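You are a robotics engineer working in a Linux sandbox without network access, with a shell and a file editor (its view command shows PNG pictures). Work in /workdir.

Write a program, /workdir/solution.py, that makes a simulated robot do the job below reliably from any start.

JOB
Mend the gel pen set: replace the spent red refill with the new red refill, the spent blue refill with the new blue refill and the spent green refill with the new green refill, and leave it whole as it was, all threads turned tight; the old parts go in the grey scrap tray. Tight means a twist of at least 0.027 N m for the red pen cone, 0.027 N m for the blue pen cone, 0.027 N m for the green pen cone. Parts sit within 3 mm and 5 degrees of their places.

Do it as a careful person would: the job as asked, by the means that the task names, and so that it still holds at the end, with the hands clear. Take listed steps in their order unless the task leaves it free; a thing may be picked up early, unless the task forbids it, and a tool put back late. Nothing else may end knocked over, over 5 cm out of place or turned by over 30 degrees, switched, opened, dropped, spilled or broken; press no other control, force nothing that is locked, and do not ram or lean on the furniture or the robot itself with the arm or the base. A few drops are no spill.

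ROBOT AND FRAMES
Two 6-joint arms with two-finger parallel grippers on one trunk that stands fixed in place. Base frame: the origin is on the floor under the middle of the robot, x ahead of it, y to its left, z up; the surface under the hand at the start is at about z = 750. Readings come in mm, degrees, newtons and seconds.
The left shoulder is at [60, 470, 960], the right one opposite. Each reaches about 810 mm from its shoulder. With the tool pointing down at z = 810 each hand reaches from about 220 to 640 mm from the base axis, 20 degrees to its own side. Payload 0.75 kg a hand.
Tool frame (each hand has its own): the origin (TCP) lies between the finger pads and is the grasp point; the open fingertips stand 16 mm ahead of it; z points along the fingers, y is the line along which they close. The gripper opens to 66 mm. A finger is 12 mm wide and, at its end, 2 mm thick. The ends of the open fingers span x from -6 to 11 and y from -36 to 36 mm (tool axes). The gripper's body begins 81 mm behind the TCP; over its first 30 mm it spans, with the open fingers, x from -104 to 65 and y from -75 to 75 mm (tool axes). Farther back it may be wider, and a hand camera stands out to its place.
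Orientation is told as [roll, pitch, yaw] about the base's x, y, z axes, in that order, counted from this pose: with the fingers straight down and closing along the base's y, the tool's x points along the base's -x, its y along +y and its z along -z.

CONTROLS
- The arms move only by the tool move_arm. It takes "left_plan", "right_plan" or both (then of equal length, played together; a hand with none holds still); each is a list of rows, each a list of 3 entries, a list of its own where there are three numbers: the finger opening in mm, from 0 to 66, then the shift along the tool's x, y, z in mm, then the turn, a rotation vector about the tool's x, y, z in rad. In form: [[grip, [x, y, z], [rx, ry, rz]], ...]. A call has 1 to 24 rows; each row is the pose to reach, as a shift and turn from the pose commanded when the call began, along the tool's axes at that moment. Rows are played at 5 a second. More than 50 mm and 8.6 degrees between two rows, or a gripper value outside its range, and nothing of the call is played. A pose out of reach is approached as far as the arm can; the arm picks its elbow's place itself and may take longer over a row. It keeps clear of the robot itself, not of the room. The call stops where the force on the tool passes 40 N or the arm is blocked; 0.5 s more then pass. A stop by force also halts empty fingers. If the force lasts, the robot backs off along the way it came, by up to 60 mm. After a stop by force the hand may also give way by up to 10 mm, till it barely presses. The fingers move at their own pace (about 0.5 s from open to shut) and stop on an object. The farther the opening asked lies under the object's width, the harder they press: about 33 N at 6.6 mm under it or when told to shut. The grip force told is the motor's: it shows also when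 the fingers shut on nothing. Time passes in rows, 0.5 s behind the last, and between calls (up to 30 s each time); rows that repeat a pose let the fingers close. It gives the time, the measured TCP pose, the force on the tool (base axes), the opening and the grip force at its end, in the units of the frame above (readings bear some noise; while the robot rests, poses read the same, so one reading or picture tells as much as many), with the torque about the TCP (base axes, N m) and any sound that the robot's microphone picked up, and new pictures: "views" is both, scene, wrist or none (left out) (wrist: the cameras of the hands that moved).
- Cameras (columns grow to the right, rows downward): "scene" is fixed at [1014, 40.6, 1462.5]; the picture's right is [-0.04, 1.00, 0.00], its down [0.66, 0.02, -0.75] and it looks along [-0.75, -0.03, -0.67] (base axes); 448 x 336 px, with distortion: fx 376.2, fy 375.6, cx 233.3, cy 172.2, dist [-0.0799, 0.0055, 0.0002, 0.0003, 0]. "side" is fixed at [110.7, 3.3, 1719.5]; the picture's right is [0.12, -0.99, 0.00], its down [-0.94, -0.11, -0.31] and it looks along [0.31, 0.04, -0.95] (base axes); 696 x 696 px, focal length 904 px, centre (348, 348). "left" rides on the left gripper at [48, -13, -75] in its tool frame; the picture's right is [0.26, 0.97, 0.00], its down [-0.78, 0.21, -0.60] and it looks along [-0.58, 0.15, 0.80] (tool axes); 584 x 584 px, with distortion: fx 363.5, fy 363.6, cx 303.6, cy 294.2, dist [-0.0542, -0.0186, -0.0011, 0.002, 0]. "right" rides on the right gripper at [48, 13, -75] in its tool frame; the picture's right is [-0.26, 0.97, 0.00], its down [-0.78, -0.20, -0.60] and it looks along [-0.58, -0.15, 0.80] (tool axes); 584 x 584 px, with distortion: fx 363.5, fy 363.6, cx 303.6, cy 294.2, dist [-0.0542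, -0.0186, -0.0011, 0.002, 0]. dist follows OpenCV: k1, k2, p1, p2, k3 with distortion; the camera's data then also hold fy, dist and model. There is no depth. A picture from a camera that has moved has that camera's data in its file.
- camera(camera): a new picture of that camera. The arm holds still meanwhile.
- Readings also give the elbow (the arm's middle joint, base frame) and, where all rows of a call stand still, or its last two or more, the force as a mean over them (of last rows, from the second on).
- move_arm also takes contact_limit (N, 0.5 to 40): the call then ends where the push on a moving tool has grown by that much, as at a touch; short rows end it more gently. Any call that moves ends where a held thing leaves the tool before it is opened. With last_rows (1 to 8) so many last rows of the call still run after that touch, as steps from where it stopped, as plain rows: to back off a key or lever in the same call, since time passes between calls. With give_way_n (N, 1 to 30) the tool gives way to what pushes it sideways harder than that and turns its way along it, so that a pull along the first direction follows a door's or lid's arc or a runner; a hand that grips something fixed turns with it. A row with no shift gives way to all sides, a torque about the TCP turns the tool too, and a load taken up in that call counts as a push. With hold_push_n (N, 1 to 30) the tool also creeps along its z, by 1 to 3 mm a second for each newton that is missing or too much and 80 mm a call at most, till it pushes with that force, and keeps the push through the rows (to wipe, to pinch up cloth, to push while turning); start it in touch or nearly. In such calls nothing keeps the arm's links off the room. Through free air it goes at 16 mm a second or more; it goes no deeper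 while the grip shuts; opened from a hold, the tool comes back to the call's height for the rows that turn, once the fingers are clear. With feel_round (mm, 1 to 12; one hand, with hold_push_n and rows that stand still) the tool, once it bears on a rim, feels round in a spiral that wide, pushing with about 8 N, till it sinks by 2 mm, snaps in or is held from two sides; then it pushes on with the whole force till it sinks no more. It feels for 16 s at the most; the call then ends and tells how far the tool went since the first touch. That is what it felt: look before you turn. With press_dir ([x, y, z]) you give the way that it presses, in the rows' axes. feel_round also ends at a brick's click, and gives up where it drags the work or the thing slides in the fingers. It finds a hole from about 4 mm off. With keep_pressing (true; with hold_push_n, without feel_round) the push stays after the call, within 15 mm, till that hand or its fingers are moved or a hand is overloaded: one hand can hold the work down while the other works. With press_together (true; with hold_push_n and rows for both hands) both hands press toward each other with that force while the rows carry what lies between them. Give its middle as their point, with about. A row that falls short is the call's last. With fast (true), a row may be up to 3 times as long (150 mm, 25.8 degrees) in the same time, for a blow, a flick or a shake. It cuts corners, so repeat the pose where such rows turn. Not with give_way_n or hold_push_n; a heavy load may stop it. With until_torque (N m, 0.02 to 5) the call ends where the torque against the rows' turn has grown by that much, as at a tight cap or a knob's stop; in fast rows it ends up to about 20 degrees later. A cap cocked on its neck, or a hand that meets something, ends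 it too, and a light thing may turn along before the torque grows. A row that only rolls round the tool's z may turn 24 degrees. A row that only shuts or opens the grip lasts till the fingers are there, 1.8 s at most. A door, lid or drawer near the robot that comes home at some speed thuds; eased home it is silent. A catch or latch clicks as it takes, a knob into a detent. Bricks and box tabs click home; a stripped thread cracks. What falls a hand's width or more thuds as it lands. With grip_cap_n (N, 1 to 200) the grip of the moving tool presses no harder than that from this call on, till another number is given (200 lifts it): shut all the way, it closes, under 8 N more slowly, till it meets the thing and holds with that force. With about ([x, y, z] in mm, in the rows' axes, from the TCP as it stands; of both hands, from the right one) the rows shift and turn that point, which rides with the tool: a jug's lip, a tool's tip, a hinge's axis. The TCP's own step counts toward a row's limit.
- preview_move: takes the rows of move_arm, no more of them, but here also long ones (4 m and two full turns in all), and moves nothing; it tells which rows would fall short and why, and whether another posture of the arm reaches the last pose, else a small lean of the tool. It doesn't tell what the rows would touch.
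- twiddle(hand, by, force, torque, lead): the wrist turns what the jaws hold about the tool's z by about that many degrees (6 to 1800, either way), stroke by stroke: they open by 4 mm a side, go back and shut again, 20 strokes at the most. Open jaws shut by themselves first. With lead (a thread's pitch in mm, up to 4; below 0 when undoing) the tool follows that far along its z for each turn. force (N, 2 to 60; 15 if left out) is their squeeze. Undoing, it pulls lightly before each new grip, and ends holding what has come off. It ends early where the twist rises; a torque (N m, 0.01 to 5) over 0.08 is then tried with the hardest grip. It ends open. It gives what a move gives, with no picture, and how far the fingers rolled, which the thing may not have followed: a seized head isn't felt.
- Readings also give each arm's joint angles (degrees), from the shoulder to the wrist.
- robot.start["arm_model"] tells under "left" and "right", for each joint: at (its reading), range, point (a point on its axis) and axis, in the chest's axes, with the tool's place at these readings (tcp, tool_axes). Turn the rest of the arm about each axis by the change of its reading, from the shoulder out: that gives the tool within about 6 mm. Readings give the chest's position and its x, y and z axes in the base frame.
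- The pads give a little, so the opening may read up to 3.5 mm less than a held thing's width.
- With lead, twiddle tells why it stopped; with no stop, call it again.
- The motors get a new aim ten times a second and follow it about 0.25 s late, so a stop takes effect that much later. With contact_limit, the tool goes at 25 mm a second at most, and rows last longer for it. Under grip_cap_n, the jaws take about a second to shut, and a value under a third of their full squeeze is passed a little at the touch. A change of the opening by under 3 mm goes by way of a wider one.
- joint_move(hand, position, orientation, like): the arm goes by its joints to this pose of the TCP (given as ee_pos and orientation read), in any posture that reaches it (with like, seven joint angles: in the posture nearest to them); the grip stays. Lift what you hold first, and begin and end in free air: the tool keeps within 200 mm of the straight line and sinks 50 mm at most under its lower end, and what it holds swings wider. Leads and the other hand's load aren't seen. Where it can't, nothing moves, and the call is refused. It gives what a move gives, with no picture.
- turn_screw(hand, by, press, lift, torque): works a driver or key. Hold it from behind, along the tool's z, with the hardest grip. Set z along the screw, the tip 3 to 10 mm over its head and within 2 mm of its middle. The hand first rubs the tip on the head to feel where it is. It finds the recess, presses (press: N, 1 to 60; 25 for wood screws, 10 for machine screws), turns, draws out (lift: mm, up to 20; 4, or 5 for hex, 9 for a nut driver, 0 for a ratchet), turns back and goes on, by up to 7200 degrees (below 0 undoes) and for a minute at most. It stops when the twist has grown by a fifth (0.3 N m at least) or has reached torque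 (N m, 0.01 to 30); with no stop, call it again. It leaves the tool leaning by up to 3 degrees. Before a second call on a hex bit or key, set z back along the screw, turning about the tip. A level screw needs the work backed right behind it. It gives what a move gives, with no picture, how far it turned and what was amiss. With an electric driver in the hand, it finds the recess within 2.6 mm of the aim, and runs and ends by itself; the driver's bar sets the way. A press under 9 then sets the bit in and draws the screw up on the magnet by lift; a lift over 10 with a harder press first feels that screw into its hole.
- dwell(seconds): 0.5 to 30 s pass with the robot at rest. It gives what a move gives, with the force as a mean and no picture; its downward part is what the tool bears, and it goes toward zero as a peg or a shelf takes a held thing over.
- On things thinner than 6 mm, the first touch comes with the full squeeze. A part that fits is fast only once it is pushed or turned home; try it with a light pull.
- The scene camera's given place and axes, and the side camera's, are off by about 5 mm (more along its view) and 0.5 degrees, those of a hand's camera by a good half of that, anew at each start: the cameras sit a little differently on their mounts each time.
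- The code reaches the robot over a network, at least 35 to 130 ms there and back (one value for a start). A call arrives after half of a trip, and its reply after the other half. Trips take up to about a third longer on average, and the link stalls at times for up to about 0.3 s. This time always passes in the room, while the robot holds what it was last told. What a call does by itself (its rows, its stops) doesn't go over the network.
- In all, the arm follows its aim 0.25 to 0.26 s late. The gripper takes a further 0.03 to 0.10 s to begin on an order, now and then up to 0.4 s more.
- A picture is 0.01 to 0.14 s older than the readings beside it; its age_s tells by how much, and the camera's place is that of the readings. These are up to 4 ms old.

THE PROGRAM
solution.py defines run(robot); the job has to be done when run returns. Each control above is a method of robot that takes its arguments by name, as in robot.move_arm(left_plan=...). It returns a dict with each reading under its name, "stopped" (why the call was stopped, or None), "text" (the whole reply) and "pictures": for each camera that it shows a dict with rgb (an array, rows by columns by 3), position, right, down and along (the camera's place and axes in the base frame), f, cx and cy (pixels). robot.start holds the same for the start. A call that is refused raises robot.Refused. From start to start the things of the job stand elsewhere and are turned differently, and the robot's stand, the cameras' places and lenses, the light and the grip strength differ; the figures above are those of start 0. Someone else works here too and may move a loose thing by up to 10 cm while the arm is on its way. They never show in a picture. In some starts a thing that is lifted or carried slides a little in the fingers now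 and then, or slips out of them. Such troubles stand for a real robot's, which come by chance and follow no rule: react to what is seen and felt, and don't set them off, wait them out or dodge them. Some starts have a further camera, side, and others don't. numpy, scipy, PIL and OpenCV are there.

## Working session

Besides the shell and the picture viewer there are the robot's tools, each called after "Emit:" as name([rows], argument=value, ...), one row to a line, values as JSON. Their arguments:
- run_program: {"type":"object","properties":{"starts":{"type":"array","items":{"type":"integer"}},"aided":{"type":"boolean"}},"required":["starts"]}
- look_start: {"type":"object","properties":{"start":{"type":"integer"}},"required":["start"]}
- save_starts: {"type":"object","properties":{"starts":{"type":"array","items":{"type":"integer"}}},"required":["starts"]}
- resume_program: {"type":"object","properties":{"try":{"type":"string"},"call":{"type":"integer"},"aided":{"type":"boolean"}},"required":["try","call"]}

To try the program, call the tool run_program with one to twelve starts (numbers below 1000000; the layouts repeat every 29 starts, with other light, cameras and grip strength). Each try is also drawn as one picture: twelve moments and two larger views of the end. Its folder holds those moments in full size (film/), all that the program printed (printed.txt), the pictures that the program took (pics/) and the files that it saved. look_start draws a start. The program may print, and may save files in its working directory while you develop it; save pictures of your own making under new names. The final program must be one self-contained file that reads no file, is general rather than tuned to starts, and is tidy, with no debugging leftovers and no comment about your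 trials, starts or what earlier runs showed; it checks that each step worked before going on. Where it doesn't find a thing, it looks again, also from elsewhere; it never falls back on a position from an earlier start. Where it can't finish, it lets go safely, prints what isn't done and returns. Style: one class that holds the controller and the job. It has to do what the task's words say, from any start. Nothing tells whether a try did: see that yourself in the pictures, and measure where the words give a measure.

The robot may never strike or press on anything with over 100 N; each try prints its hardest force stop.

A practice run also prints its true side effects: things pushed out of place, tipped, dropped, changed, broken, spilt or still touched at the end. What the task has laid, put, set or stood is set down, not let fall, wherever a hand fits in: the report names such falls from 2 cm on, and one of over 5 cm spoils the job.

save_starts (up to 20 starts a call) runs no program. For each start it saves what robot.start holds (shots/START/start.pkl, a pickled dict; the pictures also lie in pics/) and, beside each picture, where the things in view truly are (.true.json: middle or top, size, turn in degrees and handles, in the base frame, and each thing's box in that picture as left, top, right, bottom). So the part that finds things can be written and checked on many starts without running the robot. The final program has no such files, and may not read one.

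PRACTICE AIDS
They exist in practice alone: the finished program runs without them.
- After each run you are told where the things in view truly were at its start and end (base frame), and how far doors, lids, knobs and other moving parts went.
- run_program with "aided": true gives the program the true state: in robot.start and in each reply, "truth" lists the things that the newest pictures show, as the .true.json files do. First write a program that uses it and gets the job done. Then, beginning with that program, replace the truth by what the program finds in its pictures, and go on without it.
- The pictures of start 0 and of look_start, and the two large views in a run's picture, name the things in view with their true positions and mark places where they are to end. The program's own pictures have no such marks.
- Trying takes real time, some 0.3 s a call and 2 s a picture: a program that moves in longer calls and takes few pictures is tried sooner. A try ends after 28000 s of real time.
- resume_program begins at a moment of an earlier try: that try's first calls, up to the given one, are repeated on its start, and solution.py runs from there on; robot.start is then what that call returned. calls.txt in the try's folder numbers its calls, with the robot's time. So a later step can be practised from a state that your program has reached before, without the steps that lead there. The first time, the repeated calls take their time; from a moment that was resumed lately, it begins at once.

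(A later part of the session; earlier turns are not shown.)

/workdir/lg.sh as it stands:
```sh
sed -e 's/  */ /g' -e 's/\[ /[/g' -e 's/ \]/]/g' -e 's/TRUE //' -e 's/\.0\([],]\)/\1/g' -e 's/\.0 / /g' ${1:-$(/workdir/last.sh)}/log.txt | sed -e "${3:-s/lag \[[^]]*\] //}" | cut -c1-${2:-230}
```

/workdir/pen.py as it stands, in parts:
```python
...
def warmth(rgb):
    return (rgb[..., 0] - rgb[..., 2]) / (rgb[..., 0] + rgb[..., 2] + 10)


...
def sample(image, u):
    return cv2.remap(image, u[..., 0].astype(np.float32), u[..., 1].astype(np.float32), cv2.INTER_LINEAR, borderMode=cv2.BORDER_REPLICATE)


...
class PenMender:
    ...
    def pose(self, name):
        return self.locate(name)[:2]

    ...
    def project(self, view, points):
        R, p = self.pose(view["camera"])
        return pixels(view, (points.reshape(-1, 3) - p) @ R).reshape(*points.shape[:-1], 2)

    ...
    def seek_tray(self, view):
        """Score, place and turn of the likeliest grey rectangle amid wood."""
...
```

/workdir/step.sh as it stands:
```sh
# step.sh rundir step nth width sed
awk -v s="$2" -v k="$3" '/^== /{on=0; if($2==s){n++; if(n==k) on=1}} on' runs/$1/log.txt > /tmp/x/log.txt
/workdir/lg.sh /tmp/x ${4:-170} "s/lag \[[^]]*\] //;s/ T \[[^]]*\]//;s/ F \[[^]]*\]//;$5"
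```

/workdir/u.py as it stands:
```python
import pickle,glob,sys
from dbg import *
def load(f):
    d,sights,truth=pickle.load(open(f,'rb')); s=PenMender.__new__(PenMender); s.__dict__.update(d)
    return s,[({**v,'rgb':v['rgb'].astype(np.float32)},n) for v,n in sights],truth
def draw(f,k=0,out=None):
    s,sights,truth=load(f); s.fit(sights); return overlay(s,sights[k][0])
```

```bash
cd /workdir && for d in 033_start131 033_start139 031_start1 031_start20 031_start5; do ls -l --time-style=full-iso runs/$d/fit001.pkl runs/$d/log.txt runs/$d/film.png | awk '{printf "%s ", $7}'; ls runs/$d/pics/*.png | wc -l; done; ./step.sh 033_start139 insert 2 170 '/steer/d;/miss/d'
```

```text
00:00:00.000000000 20:03:32.636396706 20:51:54.481925405 350
00:00:00.000000000 20:03:32.899253188 20:49:53.536219294 338
00:00:00.000000000 18:36:33.140424551 19:21:16.989930904 259
00:00:00.000000000 18:37:25.518939361 19:24:13.521673898 273
00:00:00.000000000 18:37:26.595232915 19:25:08.389676521 261
== insert blue
560 swing l t 598.5 p [329.4 67.6 1025.3] B -1.6 w 3.6 32.9 
 fit124 L:brefi 40/43 L:bbarr 21/44 R:brefi 20/32 R:bbarr 16/18
 blue barrel [334, 71, 819] y -68 t 0 est mid [329.5 70.1 819.4] tilt [-0.1 -0.2]
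 blue refill [334, 68, 968] y -119 t 1 est mid [330.4 68. 967.6] tilt [0.4 -1.3]
 held blue refill [61, 58, 59, 58, 43, 66, 60, 60, 58] slide -1.1 pivot 0.6 
563 move l t 600.8 p [327.3 70.4 1003.6] B 2.4 w 3.6 33.1 
 fit125 L:brefi 40/44 L:bbarr 25/42 R:brefi 20/23 R:bbarr 18/18
 blue barrel [334, 71, 819] y -68 t 0 est mid [329.7 70.3 819.5] tilt [-0.1 -0.5]
 blue refill [332, 71, 946] y -120 t 1 est mid [328.2 69.9 945.8] tilt [0.1 -0.5]
566 move l t 601.8 p [327.8 70.2 1006.8] B -1.9 w 3.6 33.2 
 fit126 L:brefi 40/44 L:bbarr 26/42 R:brefi 22/26 R:bbarr 17/18
 blue barrel [334, 71, 819] y -68 t 0 est mid [329.6 70.4 819.7] tilt [0.1 -0.3]
 blue refill [334, 69, 948] y -119 t 0 est mid [330. 68.6 948.] tilt [0.2 -0.4]
573 sink l t 606.1 p [329.4 69.5 1003.5] B 0.2 w 3.6 33 
574 sink l t 606.9 p [329.4 69.1 1000.6] B 0.1 w 3.6 33 
575 sink l t 607.6 p [329.4 69.1 999.4] B 0.5 w 3.6 32.9 
576 sink l t 608.4 p [329.7 69.1 997.2] B 1.4 w 3.6 32.9 
577 sink l t 609.2 p [329.7 69.1 994.3] B 0.4 w 3.6 33.3 
578 move l t 610.2 p [329.2 70.6 990.2] B -0.7 w 3.6 32.6 
 fit127 L:brefi 40/44 L:bbarr 26/42 R:brefi 21/26 R:bbarr 17/18
 blue barrel [334, 71, 819] y -68 t 0 est mid [329.6 70.5 819.6] tilt [0.1 -0.3]
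 blue refill [334, 71, 933] y -120 t 0 est mid [330.1 69.9 933.1] tilt [0.1 -0.3]
 held blue refill [61, 53, 60, 62, 47, 62, 61, 62, 14] slide 0 pivot -0.2 
 seated blue refill [0.3 -0. -11.]
581 move l t 612.6 p [329.4 69.5 954.2] B 3.3 w 3.6 33 
 fit128 L:brefi 28/44 L:bbarr 24/42 R:brefi 12/31 R:bbarr 16/18
 blue barrel [334, 71, 819] y -68 t 0 est mid [329.6 70.4 819.5] tilt [0.2 -0.4]
 blue refill [334, 70, 897] y -123 t 1 est mid [329.8 69.6 897.] tilt [0.5 -0.9]
 held blue refill [40, 47, 47, 39, 39, 42, 39, 41, 41] slide -11.8 pivot 0.6 OTHERGUESS
 blue refill [334, 70, 897] y -123 t 1 est mid [329.7 69.7 885.3] tilt [0.5 -0.9]
584 move l t 615 p [330.2 70.2 925.3] B 3.2 w 3.8 32.9 
 fit129 L:brefi 15/34 L:bbarr 22/42 R:brefi 5/47 R:bbarr 18/18
 blue barrel [334, 71, 819] y -68 t 0 est mid [329.8 70.5 819.5] tilt [0.3 -0.4]
 blue refill [335, 71, 868] y -123 t 1 est mid [330.7 70.1 856.2] tilt [0.2 -0.5]
 held blue refill [20, 14, 18, 19, 20, 19, 18, 16, 11] slide 0.2 pivot -0.1 
587 move l t 617.2 p [329.7 69.8 901.3] B 3 w 3.8 32.8 
588 fingersl t 618.6 p [329.5 69.9 901.4] B -0.5 w 15.6 0 
589 move l t 620 p [329.9 70.9 945.4] B -3.9 w 15.6 0.2 
 fit130 L:brefi 9/17 L:bbarr 24/42 R:brefi 5/25 R:bbarr 16/21
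 blue barrel [334, 71, 819] y -68 t 0 est mid [330. 70.1 819.3] tilt [0.4 -0.3]
 blue refill [334, 71, 831] y -124 t 0 est mid [330.3 69.6 830.8] tilt [0.4 -0.3]
MARK 34_insert call 591
```

```bash
cd /workdir && grep -B4 "OTHERGUESS" runs/033_start131/log.txt | grep "fit[0-9]" | cut -c1-90; grep -h -A12 "^== draw_spent" runs/033_*/log.txt | grep "fingersr" | sed 's/.* w /w /' | tr '\n' ';'; python3 - <<'E'
from u import *
ims=[]
for r,k in (('131',45),('131',46),('131',47),('139',37),('139',38)):
    s,sights,_=load(f'runs/033_start{r}/fit{k:03d}.pkl'); v=sights[0][0]
    im=np.clip(v['rgb']*1.3,0,255).astype(np.uint8).copy(); R,p=s.pose('tray')
    for u in s.project(v,p + np.mgrid[-66:67:12, -24:25:8, :1].reshape(3, -1).T @ R.T): cv2.circle(im,tuple(np.int32(u.clip(-999,999))),2,(255,255,0),-1)
    ims.append(cv2.resize(im,(380,380),interpolation=cv2.INTER_AREA))
    u=s.project(v,p + np.mgrid[-66:67:12, -70:71:140, :1].reshape(3, -1).T @ R.T); print(np.sort(sample(warmth(v['rgb']),u[None])[0]).round(2)[::3], s.seek_tray(v))
Image.fromarray(np.hstack(ims)).save('m.png')
E
```

```text
  fit130 L:brefi 37/45 L:bbarr 21/44 R:brefi 18/47 R:bbarr 13/28
  fit218 L:grefi 17/47 L:gbarr 21/43 R:grefi 4/39 R:gbarr 0/31
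w 0.6 32.5  ;w 19.5 0.1  ;w 1.9 33.0  ;w 2.2 32.9  ;w 1.7 33.1  ;w 2.2 33.4  ;w 2.0 33.1  ;[-0.05  0.08  0.14  0.15  0.15  0.15  0.16  0.18] (np.float32(0.27849147), array([354., -64.]), np.float64(1.413716694115407))
[0.04 0.14 0.15 0.15 0.15 0.16 0.16 0.17] (np.float32(0.094189875), array([518.,  68.]), np.float64(0.9948376736367679))
[-0.06 -0.05  0.11  0.15  0.15  0.16  0.16  0.17] (np.float32(0.088759884), array([392.,  18.]), np.float64(0.8901179185171081))
[0.17 0.17 0.17 0.17 0.18 0.19 0.19 0.2 ] (np.float32(0.0837391), array([ 470., -238.]), np.float64(-0.6283185307179586))
[-0.05 -0.05  0.17  0.17  0.18  0.18  0.19  0.2 ] (np.float32(0.08044585), array([ 474., -238.]), np.float64(-0.6283185307179586))
```

View /workdir/m.png

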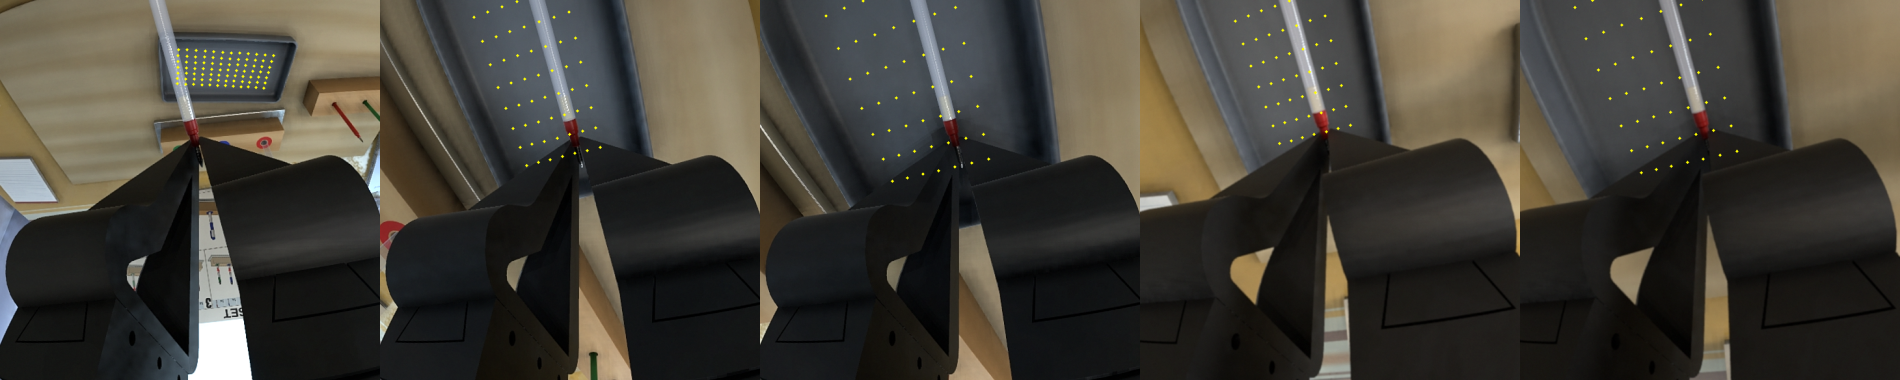

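```bash
cd /workdir && wc -l pen.py && sed -n 1,420p pen.py
```

```text
1309 pen.py
import cv2
import numpy as np
from scipy.spatial import ConvexHull
from scipy.spatial.transform import Rotation

COLOURS = ("red", "blue", "green")
CHANNEL = {"red": 0, "green": 1, "blue": 2}
VIVID = {"red": 0.35, "green": 0.22, "blue": 0.3}
HANDS = ("left", "right")
EX, EY, EZ = np.eye(3)
DOWN = np.diag([-1.0, 1.0, -1.0])
SHOULDER = {"left": np.array([60.0, 470.0, 960.0]), "right": np.array([60.0, -470.0, 960.0])}
UPPER_ARM, FOREARM, WRIST = np.array([59.55, 0.0, 300.0]), 300.0, 199.7
LAG_UP = np.radians([0.18, 0.55, 0.42, 0.12, 0.2, 0.25])
LAG_DOWN = np.radians([-0.12, -1.0, -0.3, -0.15, -0.2, -0.15])
DRIFT = np.radians([0.1, 0.1, 0.12, 0.3, 0.3, 0.3])
READING_SIGN = {"left": np.array([-1, 1, 1, -1, 1, -1]), "right": np.ones(6)}
FINGER = ConvexHull([[x, y, z] for z, xs, ys in ((16.5, (-1.5, 9), (0, 2.5)), (1.8, (-6.3, 12.5), (1.2, 9.5)), (-14, (-12, 15), (2.6, 17)),
                                               (-62, (-22, 20), (7, 40))) for x in xs for y in ys]).equations

BOARD, STAND = 759.0, 804.0
HOLE = {"red": 70.0, "blue": 0.0, "green": -70.0}
LENGTH = {"barrel": 121.0, "cap": 37.0, "cone": 19.4, "refill": 128.0, "spent": 128.0}
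WIDTH = {"barrel": (5.5, 11.5), "cap": (10.0, 13.0), "cone": (7.0, 9.9), "refill": (2.0, 5.5), "spent": (0.9, 5.0)}
SEAT = {"cap": 111.0, "cone": 113.0, "refill": 8.0, "spent": 8.0}
CLIP = -8.5 * EY
THREAD, LEAD = 722.0, 1.5 / 360
TIGHT, FRICTION = 0.027, 0.018
CELL = 2.0
GRID = np.stack(np.meshgrid(np.arange(200, 580, CELL), np.arange(-480, 480, CELL), indexing="ij"), -1)
# For the search: blur, heights over the board that show the colour, and heights that do not.
PROFILE = {"pen": (4.0, (45, 45, 94, 104, 114, 130, 152), (70, 178)), "refill": (2.0, (46, 58, 70, 82, 94, 108), (25, 135)),
           "cap": (2.5, (32, 36), (20, 50)), "cone": (2.0, (3, 9, 15), (-12, 30))}

SIDE = {"left": 1, "right": -1}
PADS, TIPS, PINCH = np.array([[3.0, 0, 11.0], [2.0, 0, 14.0], [4.0, 0, 12.0]])
TRAVEL, CLEAR = 950.0, 920.0
WORK, PARKING = (330, 70), {"cap": (285, 225), "cone": (285, 175)}
TWIST_GRIP = 22


def turn(vector):
    return Rotation.from_rotvec(vector).as_matrix()


def turn_of(matrix):
    return Rotation.from_matrix(matrix).as_rotvec()


def unit(v):
    return v / np.linalg.norm(v)


def skew(v):
    return np.array([[0, -v[2], v[1]], [v[2], 0, -v[0]], [-v[1], v[0], 0.0]])


def tool_axes(azimuth, tilt=0.0, roll=0.0):
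    """Tool axes leaning by tilt from straight down toward azimuth, then rolled about the tool (degrees)."""
    return turn(EZ * np.radians(azimuth)) @ turn(-EY * np.radians(tilt)) @ DOWN @ turn(EZ * np.radians(roll))


UPRIGHT, HOLDING = tool_axes(92), tool_axes(45, 82)


def forward(hand, q):
    """Tool axes, tool place, and the joints' twists (velocity at the origin, spin) for joint angles q."""
    R, p, twists = np.eye(3), SHOULDER[hand], []
    for angle, axis, link in zip(q, (EZ, EY, EY, EZ, EY, EZ), (0 * EZ, UPPER_ARM, FOREARM * EZ, 0 * EZ, 0 * EZ, WRIST * EZ)):
        w = R @ axis
        twists.append(np.r_[skew(p) @ w, w])
        k = skew(axis)
        R = R @ (np.eye(3) + np.sin(angle) * k + (1 - np.cos(angle)) * k @ k)
        p = p + R @ link
    return R, p, np.array(twists).T


def inverse(hand, R, p, near):
    """Joint angles nearest to near for a tool pose; the arm is stretched toward a pose that is too far."""
    w = p - R[:, 2] * WRIST - SHOULDER[hand]
    upper, offset = np.linalg.norm(UPPER_ARM), np.arctan2(UPPER_ARM[0], UPPER_ARM[2])
    bend = np.arccos(np.clip((w @ w - upper ** 2 - FOREARM ** 2) / (2 * upper * FOREARM), -1, 1))
    lean = np.arctan2(np.hypot(w[0], w[1]), w[2]) - np.arctan2(FOREARM * np.sin(bend), upper + FOREARM * np.cos(bend))
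    arm = [np.arctan2(w[1], w[0]), lean - offset, bend + offset]
    M = (turn(EZ * arm[0]) @ turn(EY * (lean + bend))).T @ R
    options = []
    for s in (1, -1):
        q = np.r_[arm, np.arctan2(s * M[1, 2], s * M[0, 2]), s * np.arccos(np.clip(M[2, 2], -1, 1)), np.arctan2(s * M[2, 1], -s * M[2, 0])]
        options.append(near + (q - near + np.pi) % (2 * np.pi) - np.pi)
    return min(options, key=lambda q: np.abs(q - near).sum())


def posture(hand, R, p):
    """Joint angles for a tool pose with the wrist bent the usual way."""
    q = inverse(hand, R, p, np.zeros(6))
    q = q if q[4] > 0 else q * [1, 1, 1, 1, -1, 1] + [0, 0, 0, np.pi, 0, np.pi]
    return (q + np.pi) % (2 * np.pi) - np.pi


def azimuth_of(v):
    return np.degrees(np.arctan2(v[1], v[0]))


def tint(rgb, colour):
    """How purely pixels show a colour; the orange of wood does not count as red."""
    k = CHANNEL[colour]
    excess = rgb[..., k] - np.maximum(rgb[..., (k + 1) % 3], rgb[..., (k + 2) % 3])
    if colour == "red":
        excess = np.maximum(excess - np.maximum(rgb[..., 1] - rgb[..., 2], 0), np.minimum(excess, 0))
    return np.maximum(excess, 0) / (rgb.max(-1) + 8.0)


def warmth(rgb):
    return (rgb[..., 0] - rgb[..., 2]) / (rgb[..., 0] + rgb[..., 2] + 10)


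def pixels(view, X):
    z = np.maximum(X[:, 2], 1e-3)
    x, y = X[:, 0] / z, X[:, 1] / z
    k1, k2, p1, p2, k3 = view["dist"]
    r2 = np.minimum(x * x + y * y, 2.0)
    k = 1 + k1 * r2 + k2 * r2 ** 2 + k3 * r2 ** 3
    return np.c_[x * k + 2 * p1 * x * y + p2 * (r2 + 2 * x * x), y * k + p1 * (r2 + 2 * y * y) + 2 * p2 * x * y] * view["f"] + view["c"]


def rays(view, u):
    K = np.array([[view["f"][0], 0, view["c"][0]], [0, view["f"][1], view["c"][1]], [0, 0, 1]])
    n = cv2.undistortPointsIter(np.array(u, float).reshape(-1, 1, 2), K, view["dist"], None, None, (3, 30, 1e-7)).reshape(-1, 2)
    return np.c_[n, np.ones(len(n))]


def sample(image, u):
    return cv2.remap(image, u[..., 0].astype(np.float32), u[..., 1].astype(np.float32), cv2.INTER_LINEAR, borderMode=cv2.BORDER_REPLICATE)


def sides(eye, z0, r0, z1, r1, n):
    """Outline samples (point, tangent, outward) on both sides of a cone frustum about z, as seen from eye."""
    slope = (r1 - r0) / (z1 - z0)
    c = (r0 + slope * (eye[2] - z0)) / max(np.hypot(eye[0], eye[1]), 1e-6)
    if abs(c) > 0.9:
        return np.zeros((0, 9))
    k, rows = (np.arange(n) + 0.5) / n, []
    for a in np.arctan2(eye[1], eye[0]) + np.arccos(c) * np.array([1, -1]):
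        e = np.array([np.cos(a), np.sin(a), 0])
        rows.append(np.c_[np.outer(r0 + (r1 - r0) * k, e) + np.outer(z0 + (z1 - z0) * k, EZ), np.tile(e * slope + EZ, (n, 1)), np.tile(e, (n, 1))])
    return np.vstack(rows)


def rim(eye, z, r, out, n, free=False):
    """Outline samples on the circle that ends a coloured stretch; out is +1 at its top, -1 at its foot, 0 for a flat ring."""
    half, k = np.arccos(min(r / max(np.hypot(eye[0], eye[1]), 1e-6), 1.0)), np.linspace(-1, 1, n)
    if out == 0:
        a = k * np.pi * (1 - 1 / n)
    elif free and (eye[2] - z) * out > 0:
        a = np.pi + k * (np.pi - half) * 0.8
    else:
        a = k * half * 0.7
    a = a + np.arctan2(eye[1], eye[0])
    e = np.c_[np.cos(a), np.sin(a), 0 * a]
    return np.c_[e * r + z * EZ, -e[:, 1], e[:, 0], 0 * a, e if out == 0 else np.tile(out * EZ, (n, 1))]


def finger_outline(opening):
    rows = []
    for side in (1, -1):
        mirror, base = np.array([1.0, side, 1.0]), EY * opening / 2
        for a, b, out, n in (([6.8, 0, 15.9], [1.0, 0, 15.9], -EY, 8), ([-1.9, 0.3, 13.0], [-11.4, 2.85, -14.0], -EY, 14),
                             ([9.3, 3.75, 13.7], [11.7, 8.8, 1.8], EX + 0.3 * EZ, 12)):
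            a, b = (a + base) * mirror, (b + base) * mirror
            rows.append(np.c_[np.linspace(a, b, n), np.tile(unit(b - a), (n, 1)), np.tile(out * mirror, (n, 1))])
    return np.vstack(rows)


def find_edges(view, u, normal, colour, reach):
    """Offsets along the normals (pixels) of the nearest edges that lead out of a colour (None: out of black)."""
    span = int(np.ceil(reach.max()))
    s = np.arange(-span - 3, span + 8.01, 0.5)
    line, along = u[:, None] + s[None, :, None] * normal[:, None], np.c_[-normal[:, 1], normal[:, 0]][:, None]
    rgb = sum(sample(view["rgb"], line + k * along) for k in (-1, 0, 1)) / 3
    level = -np.log(rgb.max(-1) + 15) / 2 if colour is None else tint(rgb, colour)
    step = level[:, 4:-18] - level[:, 8:-14]
    if colour:
        step = step * (level[:, 2:-20] > VIVID[colour])
    away = np.abs(s[6:-16]) / reach[:, None]
    step = step * (away <= 1)
    k, i = (step * (1 - 0.4 * away)).argmax(1), np.arange(len(u))
    strong = step[i, k] > 0.12
    if colour:
        beyond = level[i[:, None], k[:, None] + np.arange(9, 19)] - level[i, k + 22][:, None]
        sheen = np.cumprod(beyond > 0.13, 1).sum(1) * (rgb[i, k + 9].max(1) > 1.1 * rgb[i, k + 2].max(1))
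        k = k + np.where(sheen > 0, np.minimum(sheen + 2, 10), 0)
    window = rgb[i[:, None], k[:, None] + np.arange(13)]
    inside, outside = window[:, :2].mean(1), window[:, -2:].mean(1)
    if colour is None:
        window, telling = window - inside[:, None], outside - inside
    else:
        inside = inside / np.linalg.norm(inside, axis=1)[:, None].clip(1e-6)
        telling = outside - inside * (inside * outside).sum(1)[:, None]
    contrast = (telling ** 2).sum(1)
    share = np.clip((window * telling[:, None]).sum(2) / contrast[:, None].clip(1e-6), 0, 1)
    offset = s[k + 6] + 3 - 0.5 * (share[:, 1:-1].sum(1) + 0.5 * (share[:, 0] + share[:, -1]))
    if colour:
        offset = np.where(sheen > 0, s[k + 6] + 0.25, offset)
    return offset, strong & ((contrast > 12 ** 2) | (colour is not None and sheen > 0))


def blur(image, mm):
    return cv2.GaussianBlur(image, (0, 0), mm / CELL)


def shifted(image, offset):
    return cv2.warpAffine(image, np.float32([[1, 0, -offset[1] / CELL], [0, 1, -offset[0] / CELL]]), image.shape[::-1])


def peak(score):
    at = np.unravel_index(score.argmax(), score.shape)
    return score[at], GRID[at]


def require(condition, trouble):
    if not condition:
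        raise RuntimeError(trouble)


class PenMender:
    """The right hand holds the barrel and draws the spent refill; the left hand works on the barrel's top."""

    def __init__(self, robot):
        self.robot = robot
        self.standing, self.shaken, self.sounds = None, False, ""
        self.wound, self.fast, self.lost, self.spots = dict.fromkeys(COLOURS, THREAD), set(), set(), {}
        self.nodes, self.cov = {}, np.zeros((0, 0))
        self.arm = {}
        for h in HANDS:
            self.arm[h] = dict(q=np.zeros(6), grip=66.0, up=LAG_UP.copy(), down=LAG_DOWN.copy(), drag=[])
            self.add(h, None, None, None, np.radians([1.2, 0.5, 0.6, 3.0, 1.2, 3.0]))
        self.read(robot.start)
        for h in HANDS:
            self.arm[h]["aim"] = self.arm[h]["q"].copy()
            for axis, value in zip(np.eye(3), self.pose(h)[1]):
                self.assume(h, 0 * EZ, axis, value, 4.0)
        for name, picture in robot.start["pictures"].items():
            U, _, Vt = np.linalg.svd(np.array([picture["right"], picture["down"], picture["along"]], float).T)
            R, p = U @ Vt, np.array(picture["position"], float)
            if name in HANDS:
                Rh, ph = self.pose(name)
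                self.add(name + " camera", name, Rh.T @ R, Rh.T @ (p - ph), self.spread(3.0, 0.3))
            else:
                self.add(name + " camera", None, R, p, self.spread(6.0, 0.5))

    # estimate
    @staticmethod
    def spread(mm, degrees):
        return np.r_[np.broadcast_to(mm, 3), np.radians(np.broadcast_to(degrees, 3))]

    def add(self, name, parent, R, p, sigma):
        if name not in self.nodes:
            n = len(self.cov)
            self.nodes[name] = dict(at=slice(n, n + 6), dq=np.zeros(6))
            self.cov = np.pad(self.cov, (0, 6))
        node = self.nodes[name]
        node.update(parent=parent, R=R, p=p)
        self.cov[node["at"], :] = self.cov[:, node["at"]] = 0
        self.loosen(name, sigma)

    def loosen(self, name, sigma):
        at = self.nodes[name]["at"]
        self.cov[at, at] += np.diag(np.square(sigma))

    def attach(self, name, parent, sigma):
        R, p = self.relative(name, parent)
        self.add(name, parent, R, p, sigma)

    def locate(self, name):
        """Axes, place and state-to-twist matrix of a node. Its errors are shifts and turns along its own axes."""
        if name is None:
            return np.eye(3), np.zeros(3), np.zeros((6, len(self.cov)))
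        node = self.nodes[name]
        R, p, J = self.locate(node["parent"])
        if name in HANDS:
            R, p, J[:, node["at"]] = forward(name, self.arm[name]["q"] + node["dq"])
        else:
            R, p = R @ node["R"], p + R @ node["p"]
            J[:, node["at"]] = np.block([[R, skew(p) @ R], [0 * R, R]])
        return R, p, J

    def pose(self, name):
        return self.locate(name)[:2]

    def point(self, name, z):
        R, p = self.pose(name)
        return p + R[:, 2] * z

    def relative(self, name, frame):
        (R, p), (Rf, pf) = self.pose(name), self.pose(frame)
        return Rf.T @ R, Rf.T @ (p - pf)

    def snapshot(self):
        return {name: dict(node) for name, node in self.nodes.items()}, self.cov.copy()

    def restore(self, snapshot):
        self.nodes, self.cov = {name: dict(node) for name, node in snapshot[0].items()}, snapshot[1].copy()

    def shift_state(self, prior, x):
        for name, old in prior.items():
            node, d = self.nodes[name], x[old["at"]]
            if name in HANDS:
                node["dq"] = old["dq"] + d
            else:
                node["R"], node["p"] = old["R"] @ turn(d[3:]), old["p"] + old["R"] @ d[:3]

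    def assume(self, name, local, direction, value, sigma, frame=None):
        """Take in that a point of a node lies at value along a direction; the direction may ride with another node."""
        R, p, J = self.locate(name)
        at = p + R @ local
        row = np.r_[direction, np.cross(at, direction)] @ (J - self.locate(frame)[2])
        gain = self.cov @ row / (row @ self.cov @ row + sigma ** 2)
        self.shift_state(self.snapshot()[0], gain * (value - direction @ at))
        self.cov = self.cov - np.outer(gain, row @ self.cov)

    def sighted(self, view, name, points, places):
        """Take in that a view shows points of a node where it would show these places."""
        R, p = self.pose(view["camera"])
        for local, ray in zip(points, (places - p) @ R):
            for side in (EX, EY):
                R, p = self.pose(view["camera"])
                normal = R @ unit(np.cross(ray, side))
                self.assume(name, local, normal, normal @ p, 2.5, view["camera"])

    def may_have_slid(self, name, mm, degrees):
        """Allow for a held part's sliding and pivoting between the pads."""
        node = self.nodes[name]
        ways = np.array([np.r_[EX * mm, 0 * EX], np.r_[EZ * mm, 0 * EX], np.r_[np.cross(EY, node["p"] - 10 * EZ), EY] * np.radians(degrees)])
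        ways = np.c_[ways[:, :3] @ node["R"], ways[:, 3:] @ node["R"]]
        self.cov[node["at"], node["at"]] += ways.T @ ways

    def outline(self, name, eye):
        """(colour, samples) of the outline of a node, in its own frame, for a camera at eye."""
        if name in HANDS:
            return [(None, finger_outline(self.arm[name]["width"]))]
        if name == "stand":
            return [(c, rim(eye - y * EY, 0, 12.8, 0, 28) + np.r_[y * EY, np.zeros(6)]) for c, y in HOLE.items()]
        (colour, kind), parent = name.split(), self.nodes[name]["parent"]
        if kind == "barrel":
            rows = [sides(eye, 80.6, 5.37, 110.7, 5.37, 10), rim(eye, 80.6, 5.37, -1, 7), rim(eye, 110.7, 5.37, 1, 7)]
            if parent != "stand":
                rows += [sides(eye, 1, 4.6, 7, 4.6, 4), rim(eye, 0, 4.6, -1, 7)]
        elif kind == "refill" and parent == colour + " barrel":
            rows = [sides(eye, 22, 2.45, 66, 2.45, 10), sides(eye, 113.5, 1.7, 117, 1.7, 3), rim(eye, 19.2, 2.45, -1, 7)]
        elif kind == "refill":
            low = 40 if parent is None else 19.2
            rows = [sides(eye, low + 2, 2.45, 110, 2.45, 20), sides(eye, 113, 1.7, 117, 1.7, 2), rim(eye, 117.5, 1.7, 1, 3), rim(eye, low, 2.45, -1, 7)]
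        elif kind == "spent":
            rows = [sides(eye, 113, 1.7, 117, 1.7, 3), rim(eye, 117.5, 1.7, 1, 3)]
        elif kind == "cap":
            rows = [sides(eye, 31, 5.7, 36, 5.7, 4), rim(eye, 31, 5.7, -1, 7), rim(eye, 37, 5.2, 1, 9, True)]
            if parent != colour + " barrel" and unit(eye[:2]) @ unit(CLIP[:2]) > 0.7:
                rows.append(sides(eye - CLIP, 6, 0.75, 24, 0.75, 5) + np.r_[CLIP, np.zeros(6)])
        elif kind == "cone":
            rows = [sides(eye, 0.5, 4.8, 7, 4.8, 5), sides(eye, 9, 4.45, 18.5, 1.9, 7), rim(eye, 0, 4.8, -1, 13, parent in HANDS), rim(eye, 19.4, 1.65, 1, 5, True)]
        return [(colour, np.vstack(rows))]

    def hidden(self, eye, points):
        """Which points lie behind a finger as seen from eye."""
        behind = np.zeros(len(points), bool)
        for hand in HANDS:
            R, p = self.pose(hand)
            for side in (1, -1):
                axes = R * [1, side, 1]
                start = FINGER[:, :3] @ ((eye - p) @ axes - EY * self.arm[hand]["width"] / 2) + FINGER[:, 3] - 0.3
                rate = (points - eye) @ axes @ FINGER[:, :3].T + 1e-9
                behind |= np.where(rate < 0, -start / rate, 0).max(1) < np.where(rate > 0, -start / rate, 1).min(1).clip(max=1)
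        return behind

    def measure(self, view, name, limit):
        """Compare one node's outline with a picture: state rows, offsets in pixels, which were found, normals, pixels."""
        (Rc, pc, Jc), (R, p, J) = self.locate(view["camera"]), self.locate(name)
        out = [(np.zeros((0, len(self.cov))), np.zeros(0), np.zeros(0, bool), np.zeros((0, 2)), np.zeros((0, 2)))]
        for colour, samples in self.outline(name, R.T @ (pc - p)):
            world = samples[:, :3] @ R.T + p
            X, M = (world - pc) @ Rc, R.T @ Rc
            u = pixels(view, X)
            keep = (X[:, 2] > 20) & (np.abs(X[:, :2]).max(1) < 1.1 * X[:, 2]) & (u > 4).all(1) & (u < np.array(view["rgb"].shape[1::-1]) - 5).all(1)
            if colour:
                keep &= ~self.hidden(pc, world)
            if not keep.any():
                continue
            world, X, u, samples = world[keep], X[keep], u[keep], samples[keep]
            along, outward = (pixels(view, X + 0.05 * samples[:, k:k + 3] @ M) - u for k in (3, 6))
            normal = np.c_[along[:, 1], -along[:, 0]]
            normal *= (np.sign((normal * outward).sum(1)) / np.linalg.norm(normal, axis=1).clip(1e-9))[:, None]
            g = np.stack([((pixels(view, X + 0.01 * e) - u) * normal).sum(1) * 100 for e in Rc], 1)
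            rows = np.c_[g, np.cross(world, g)] @ (J - Jc)
            reach = np.minimum(3 * np.sqrt(((rows @ self.cov) * rows).sum(1).clip(0)) + 3, limit)
            out.append((rows, *find_edges(view, u, normal, colour, reach), normal, u))
        return [np.concatenate(part) for part in zip(*out)]

    def fit(self, sights):
        """Refine the estimate from (view, names) pairs; tell for each view and name how many outline samples agree.

        Each outline may also seem a little swollen and shifted in its picture."""
        prior, n = self.snapshot()[0], len(self.cov)
        pairs = [(view, name) for view, names in sights for name in names]
        cov = np.diag(np.r_[np.zeros(n), np.tile([0.5, 0.25, 0.25], len(pairs)) ** 2])
        cov[:n, :n], x = self.cov, np.zeros(len(cov))
        for limit in (30, 20, 12, 7, 4, 3, 3):
            seen, blocks = [self.measure(view, name, limit) for view, name in pairs], []
            for k, (rows, offset, found, normal, _) in enumerate(seen):
                blocks.append(np.c_[rows, np.zeros((len(rows), 3 * len(pairs))), offset + rows @ x[:n]])
                blocks[k][:, n + 3 * k:n + 3 * k + 3] = np.c_[np.ones(len(rows)), normal]
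                blocks[k] = blocks[k][found]
            rows, offsets = np.vstack(blocks)[:, :-1], np.vstack(blocks)[:, -1]
            used = np.abs(rows).sum(0) > 0
            rows = rows[:, used]
            for scale in np.array([1, 0.5, 0.3, 0.25]) * limit:
                weight = 1 / (1 + ((offsets - rows @ x[used]) / scale) ** 2) ** 2 / max(0.7, limit / 6) ** 2
                information = (rows.T * weight) @ rows
                gain = cov[:, used] @ np.linalg.inv(np.eye(used.sum()) + information @ cov[np.ix_(used, used)])
                x = gain @ (rows.T @ (weight * offsets))
            self.shift_state(prior, x)
```

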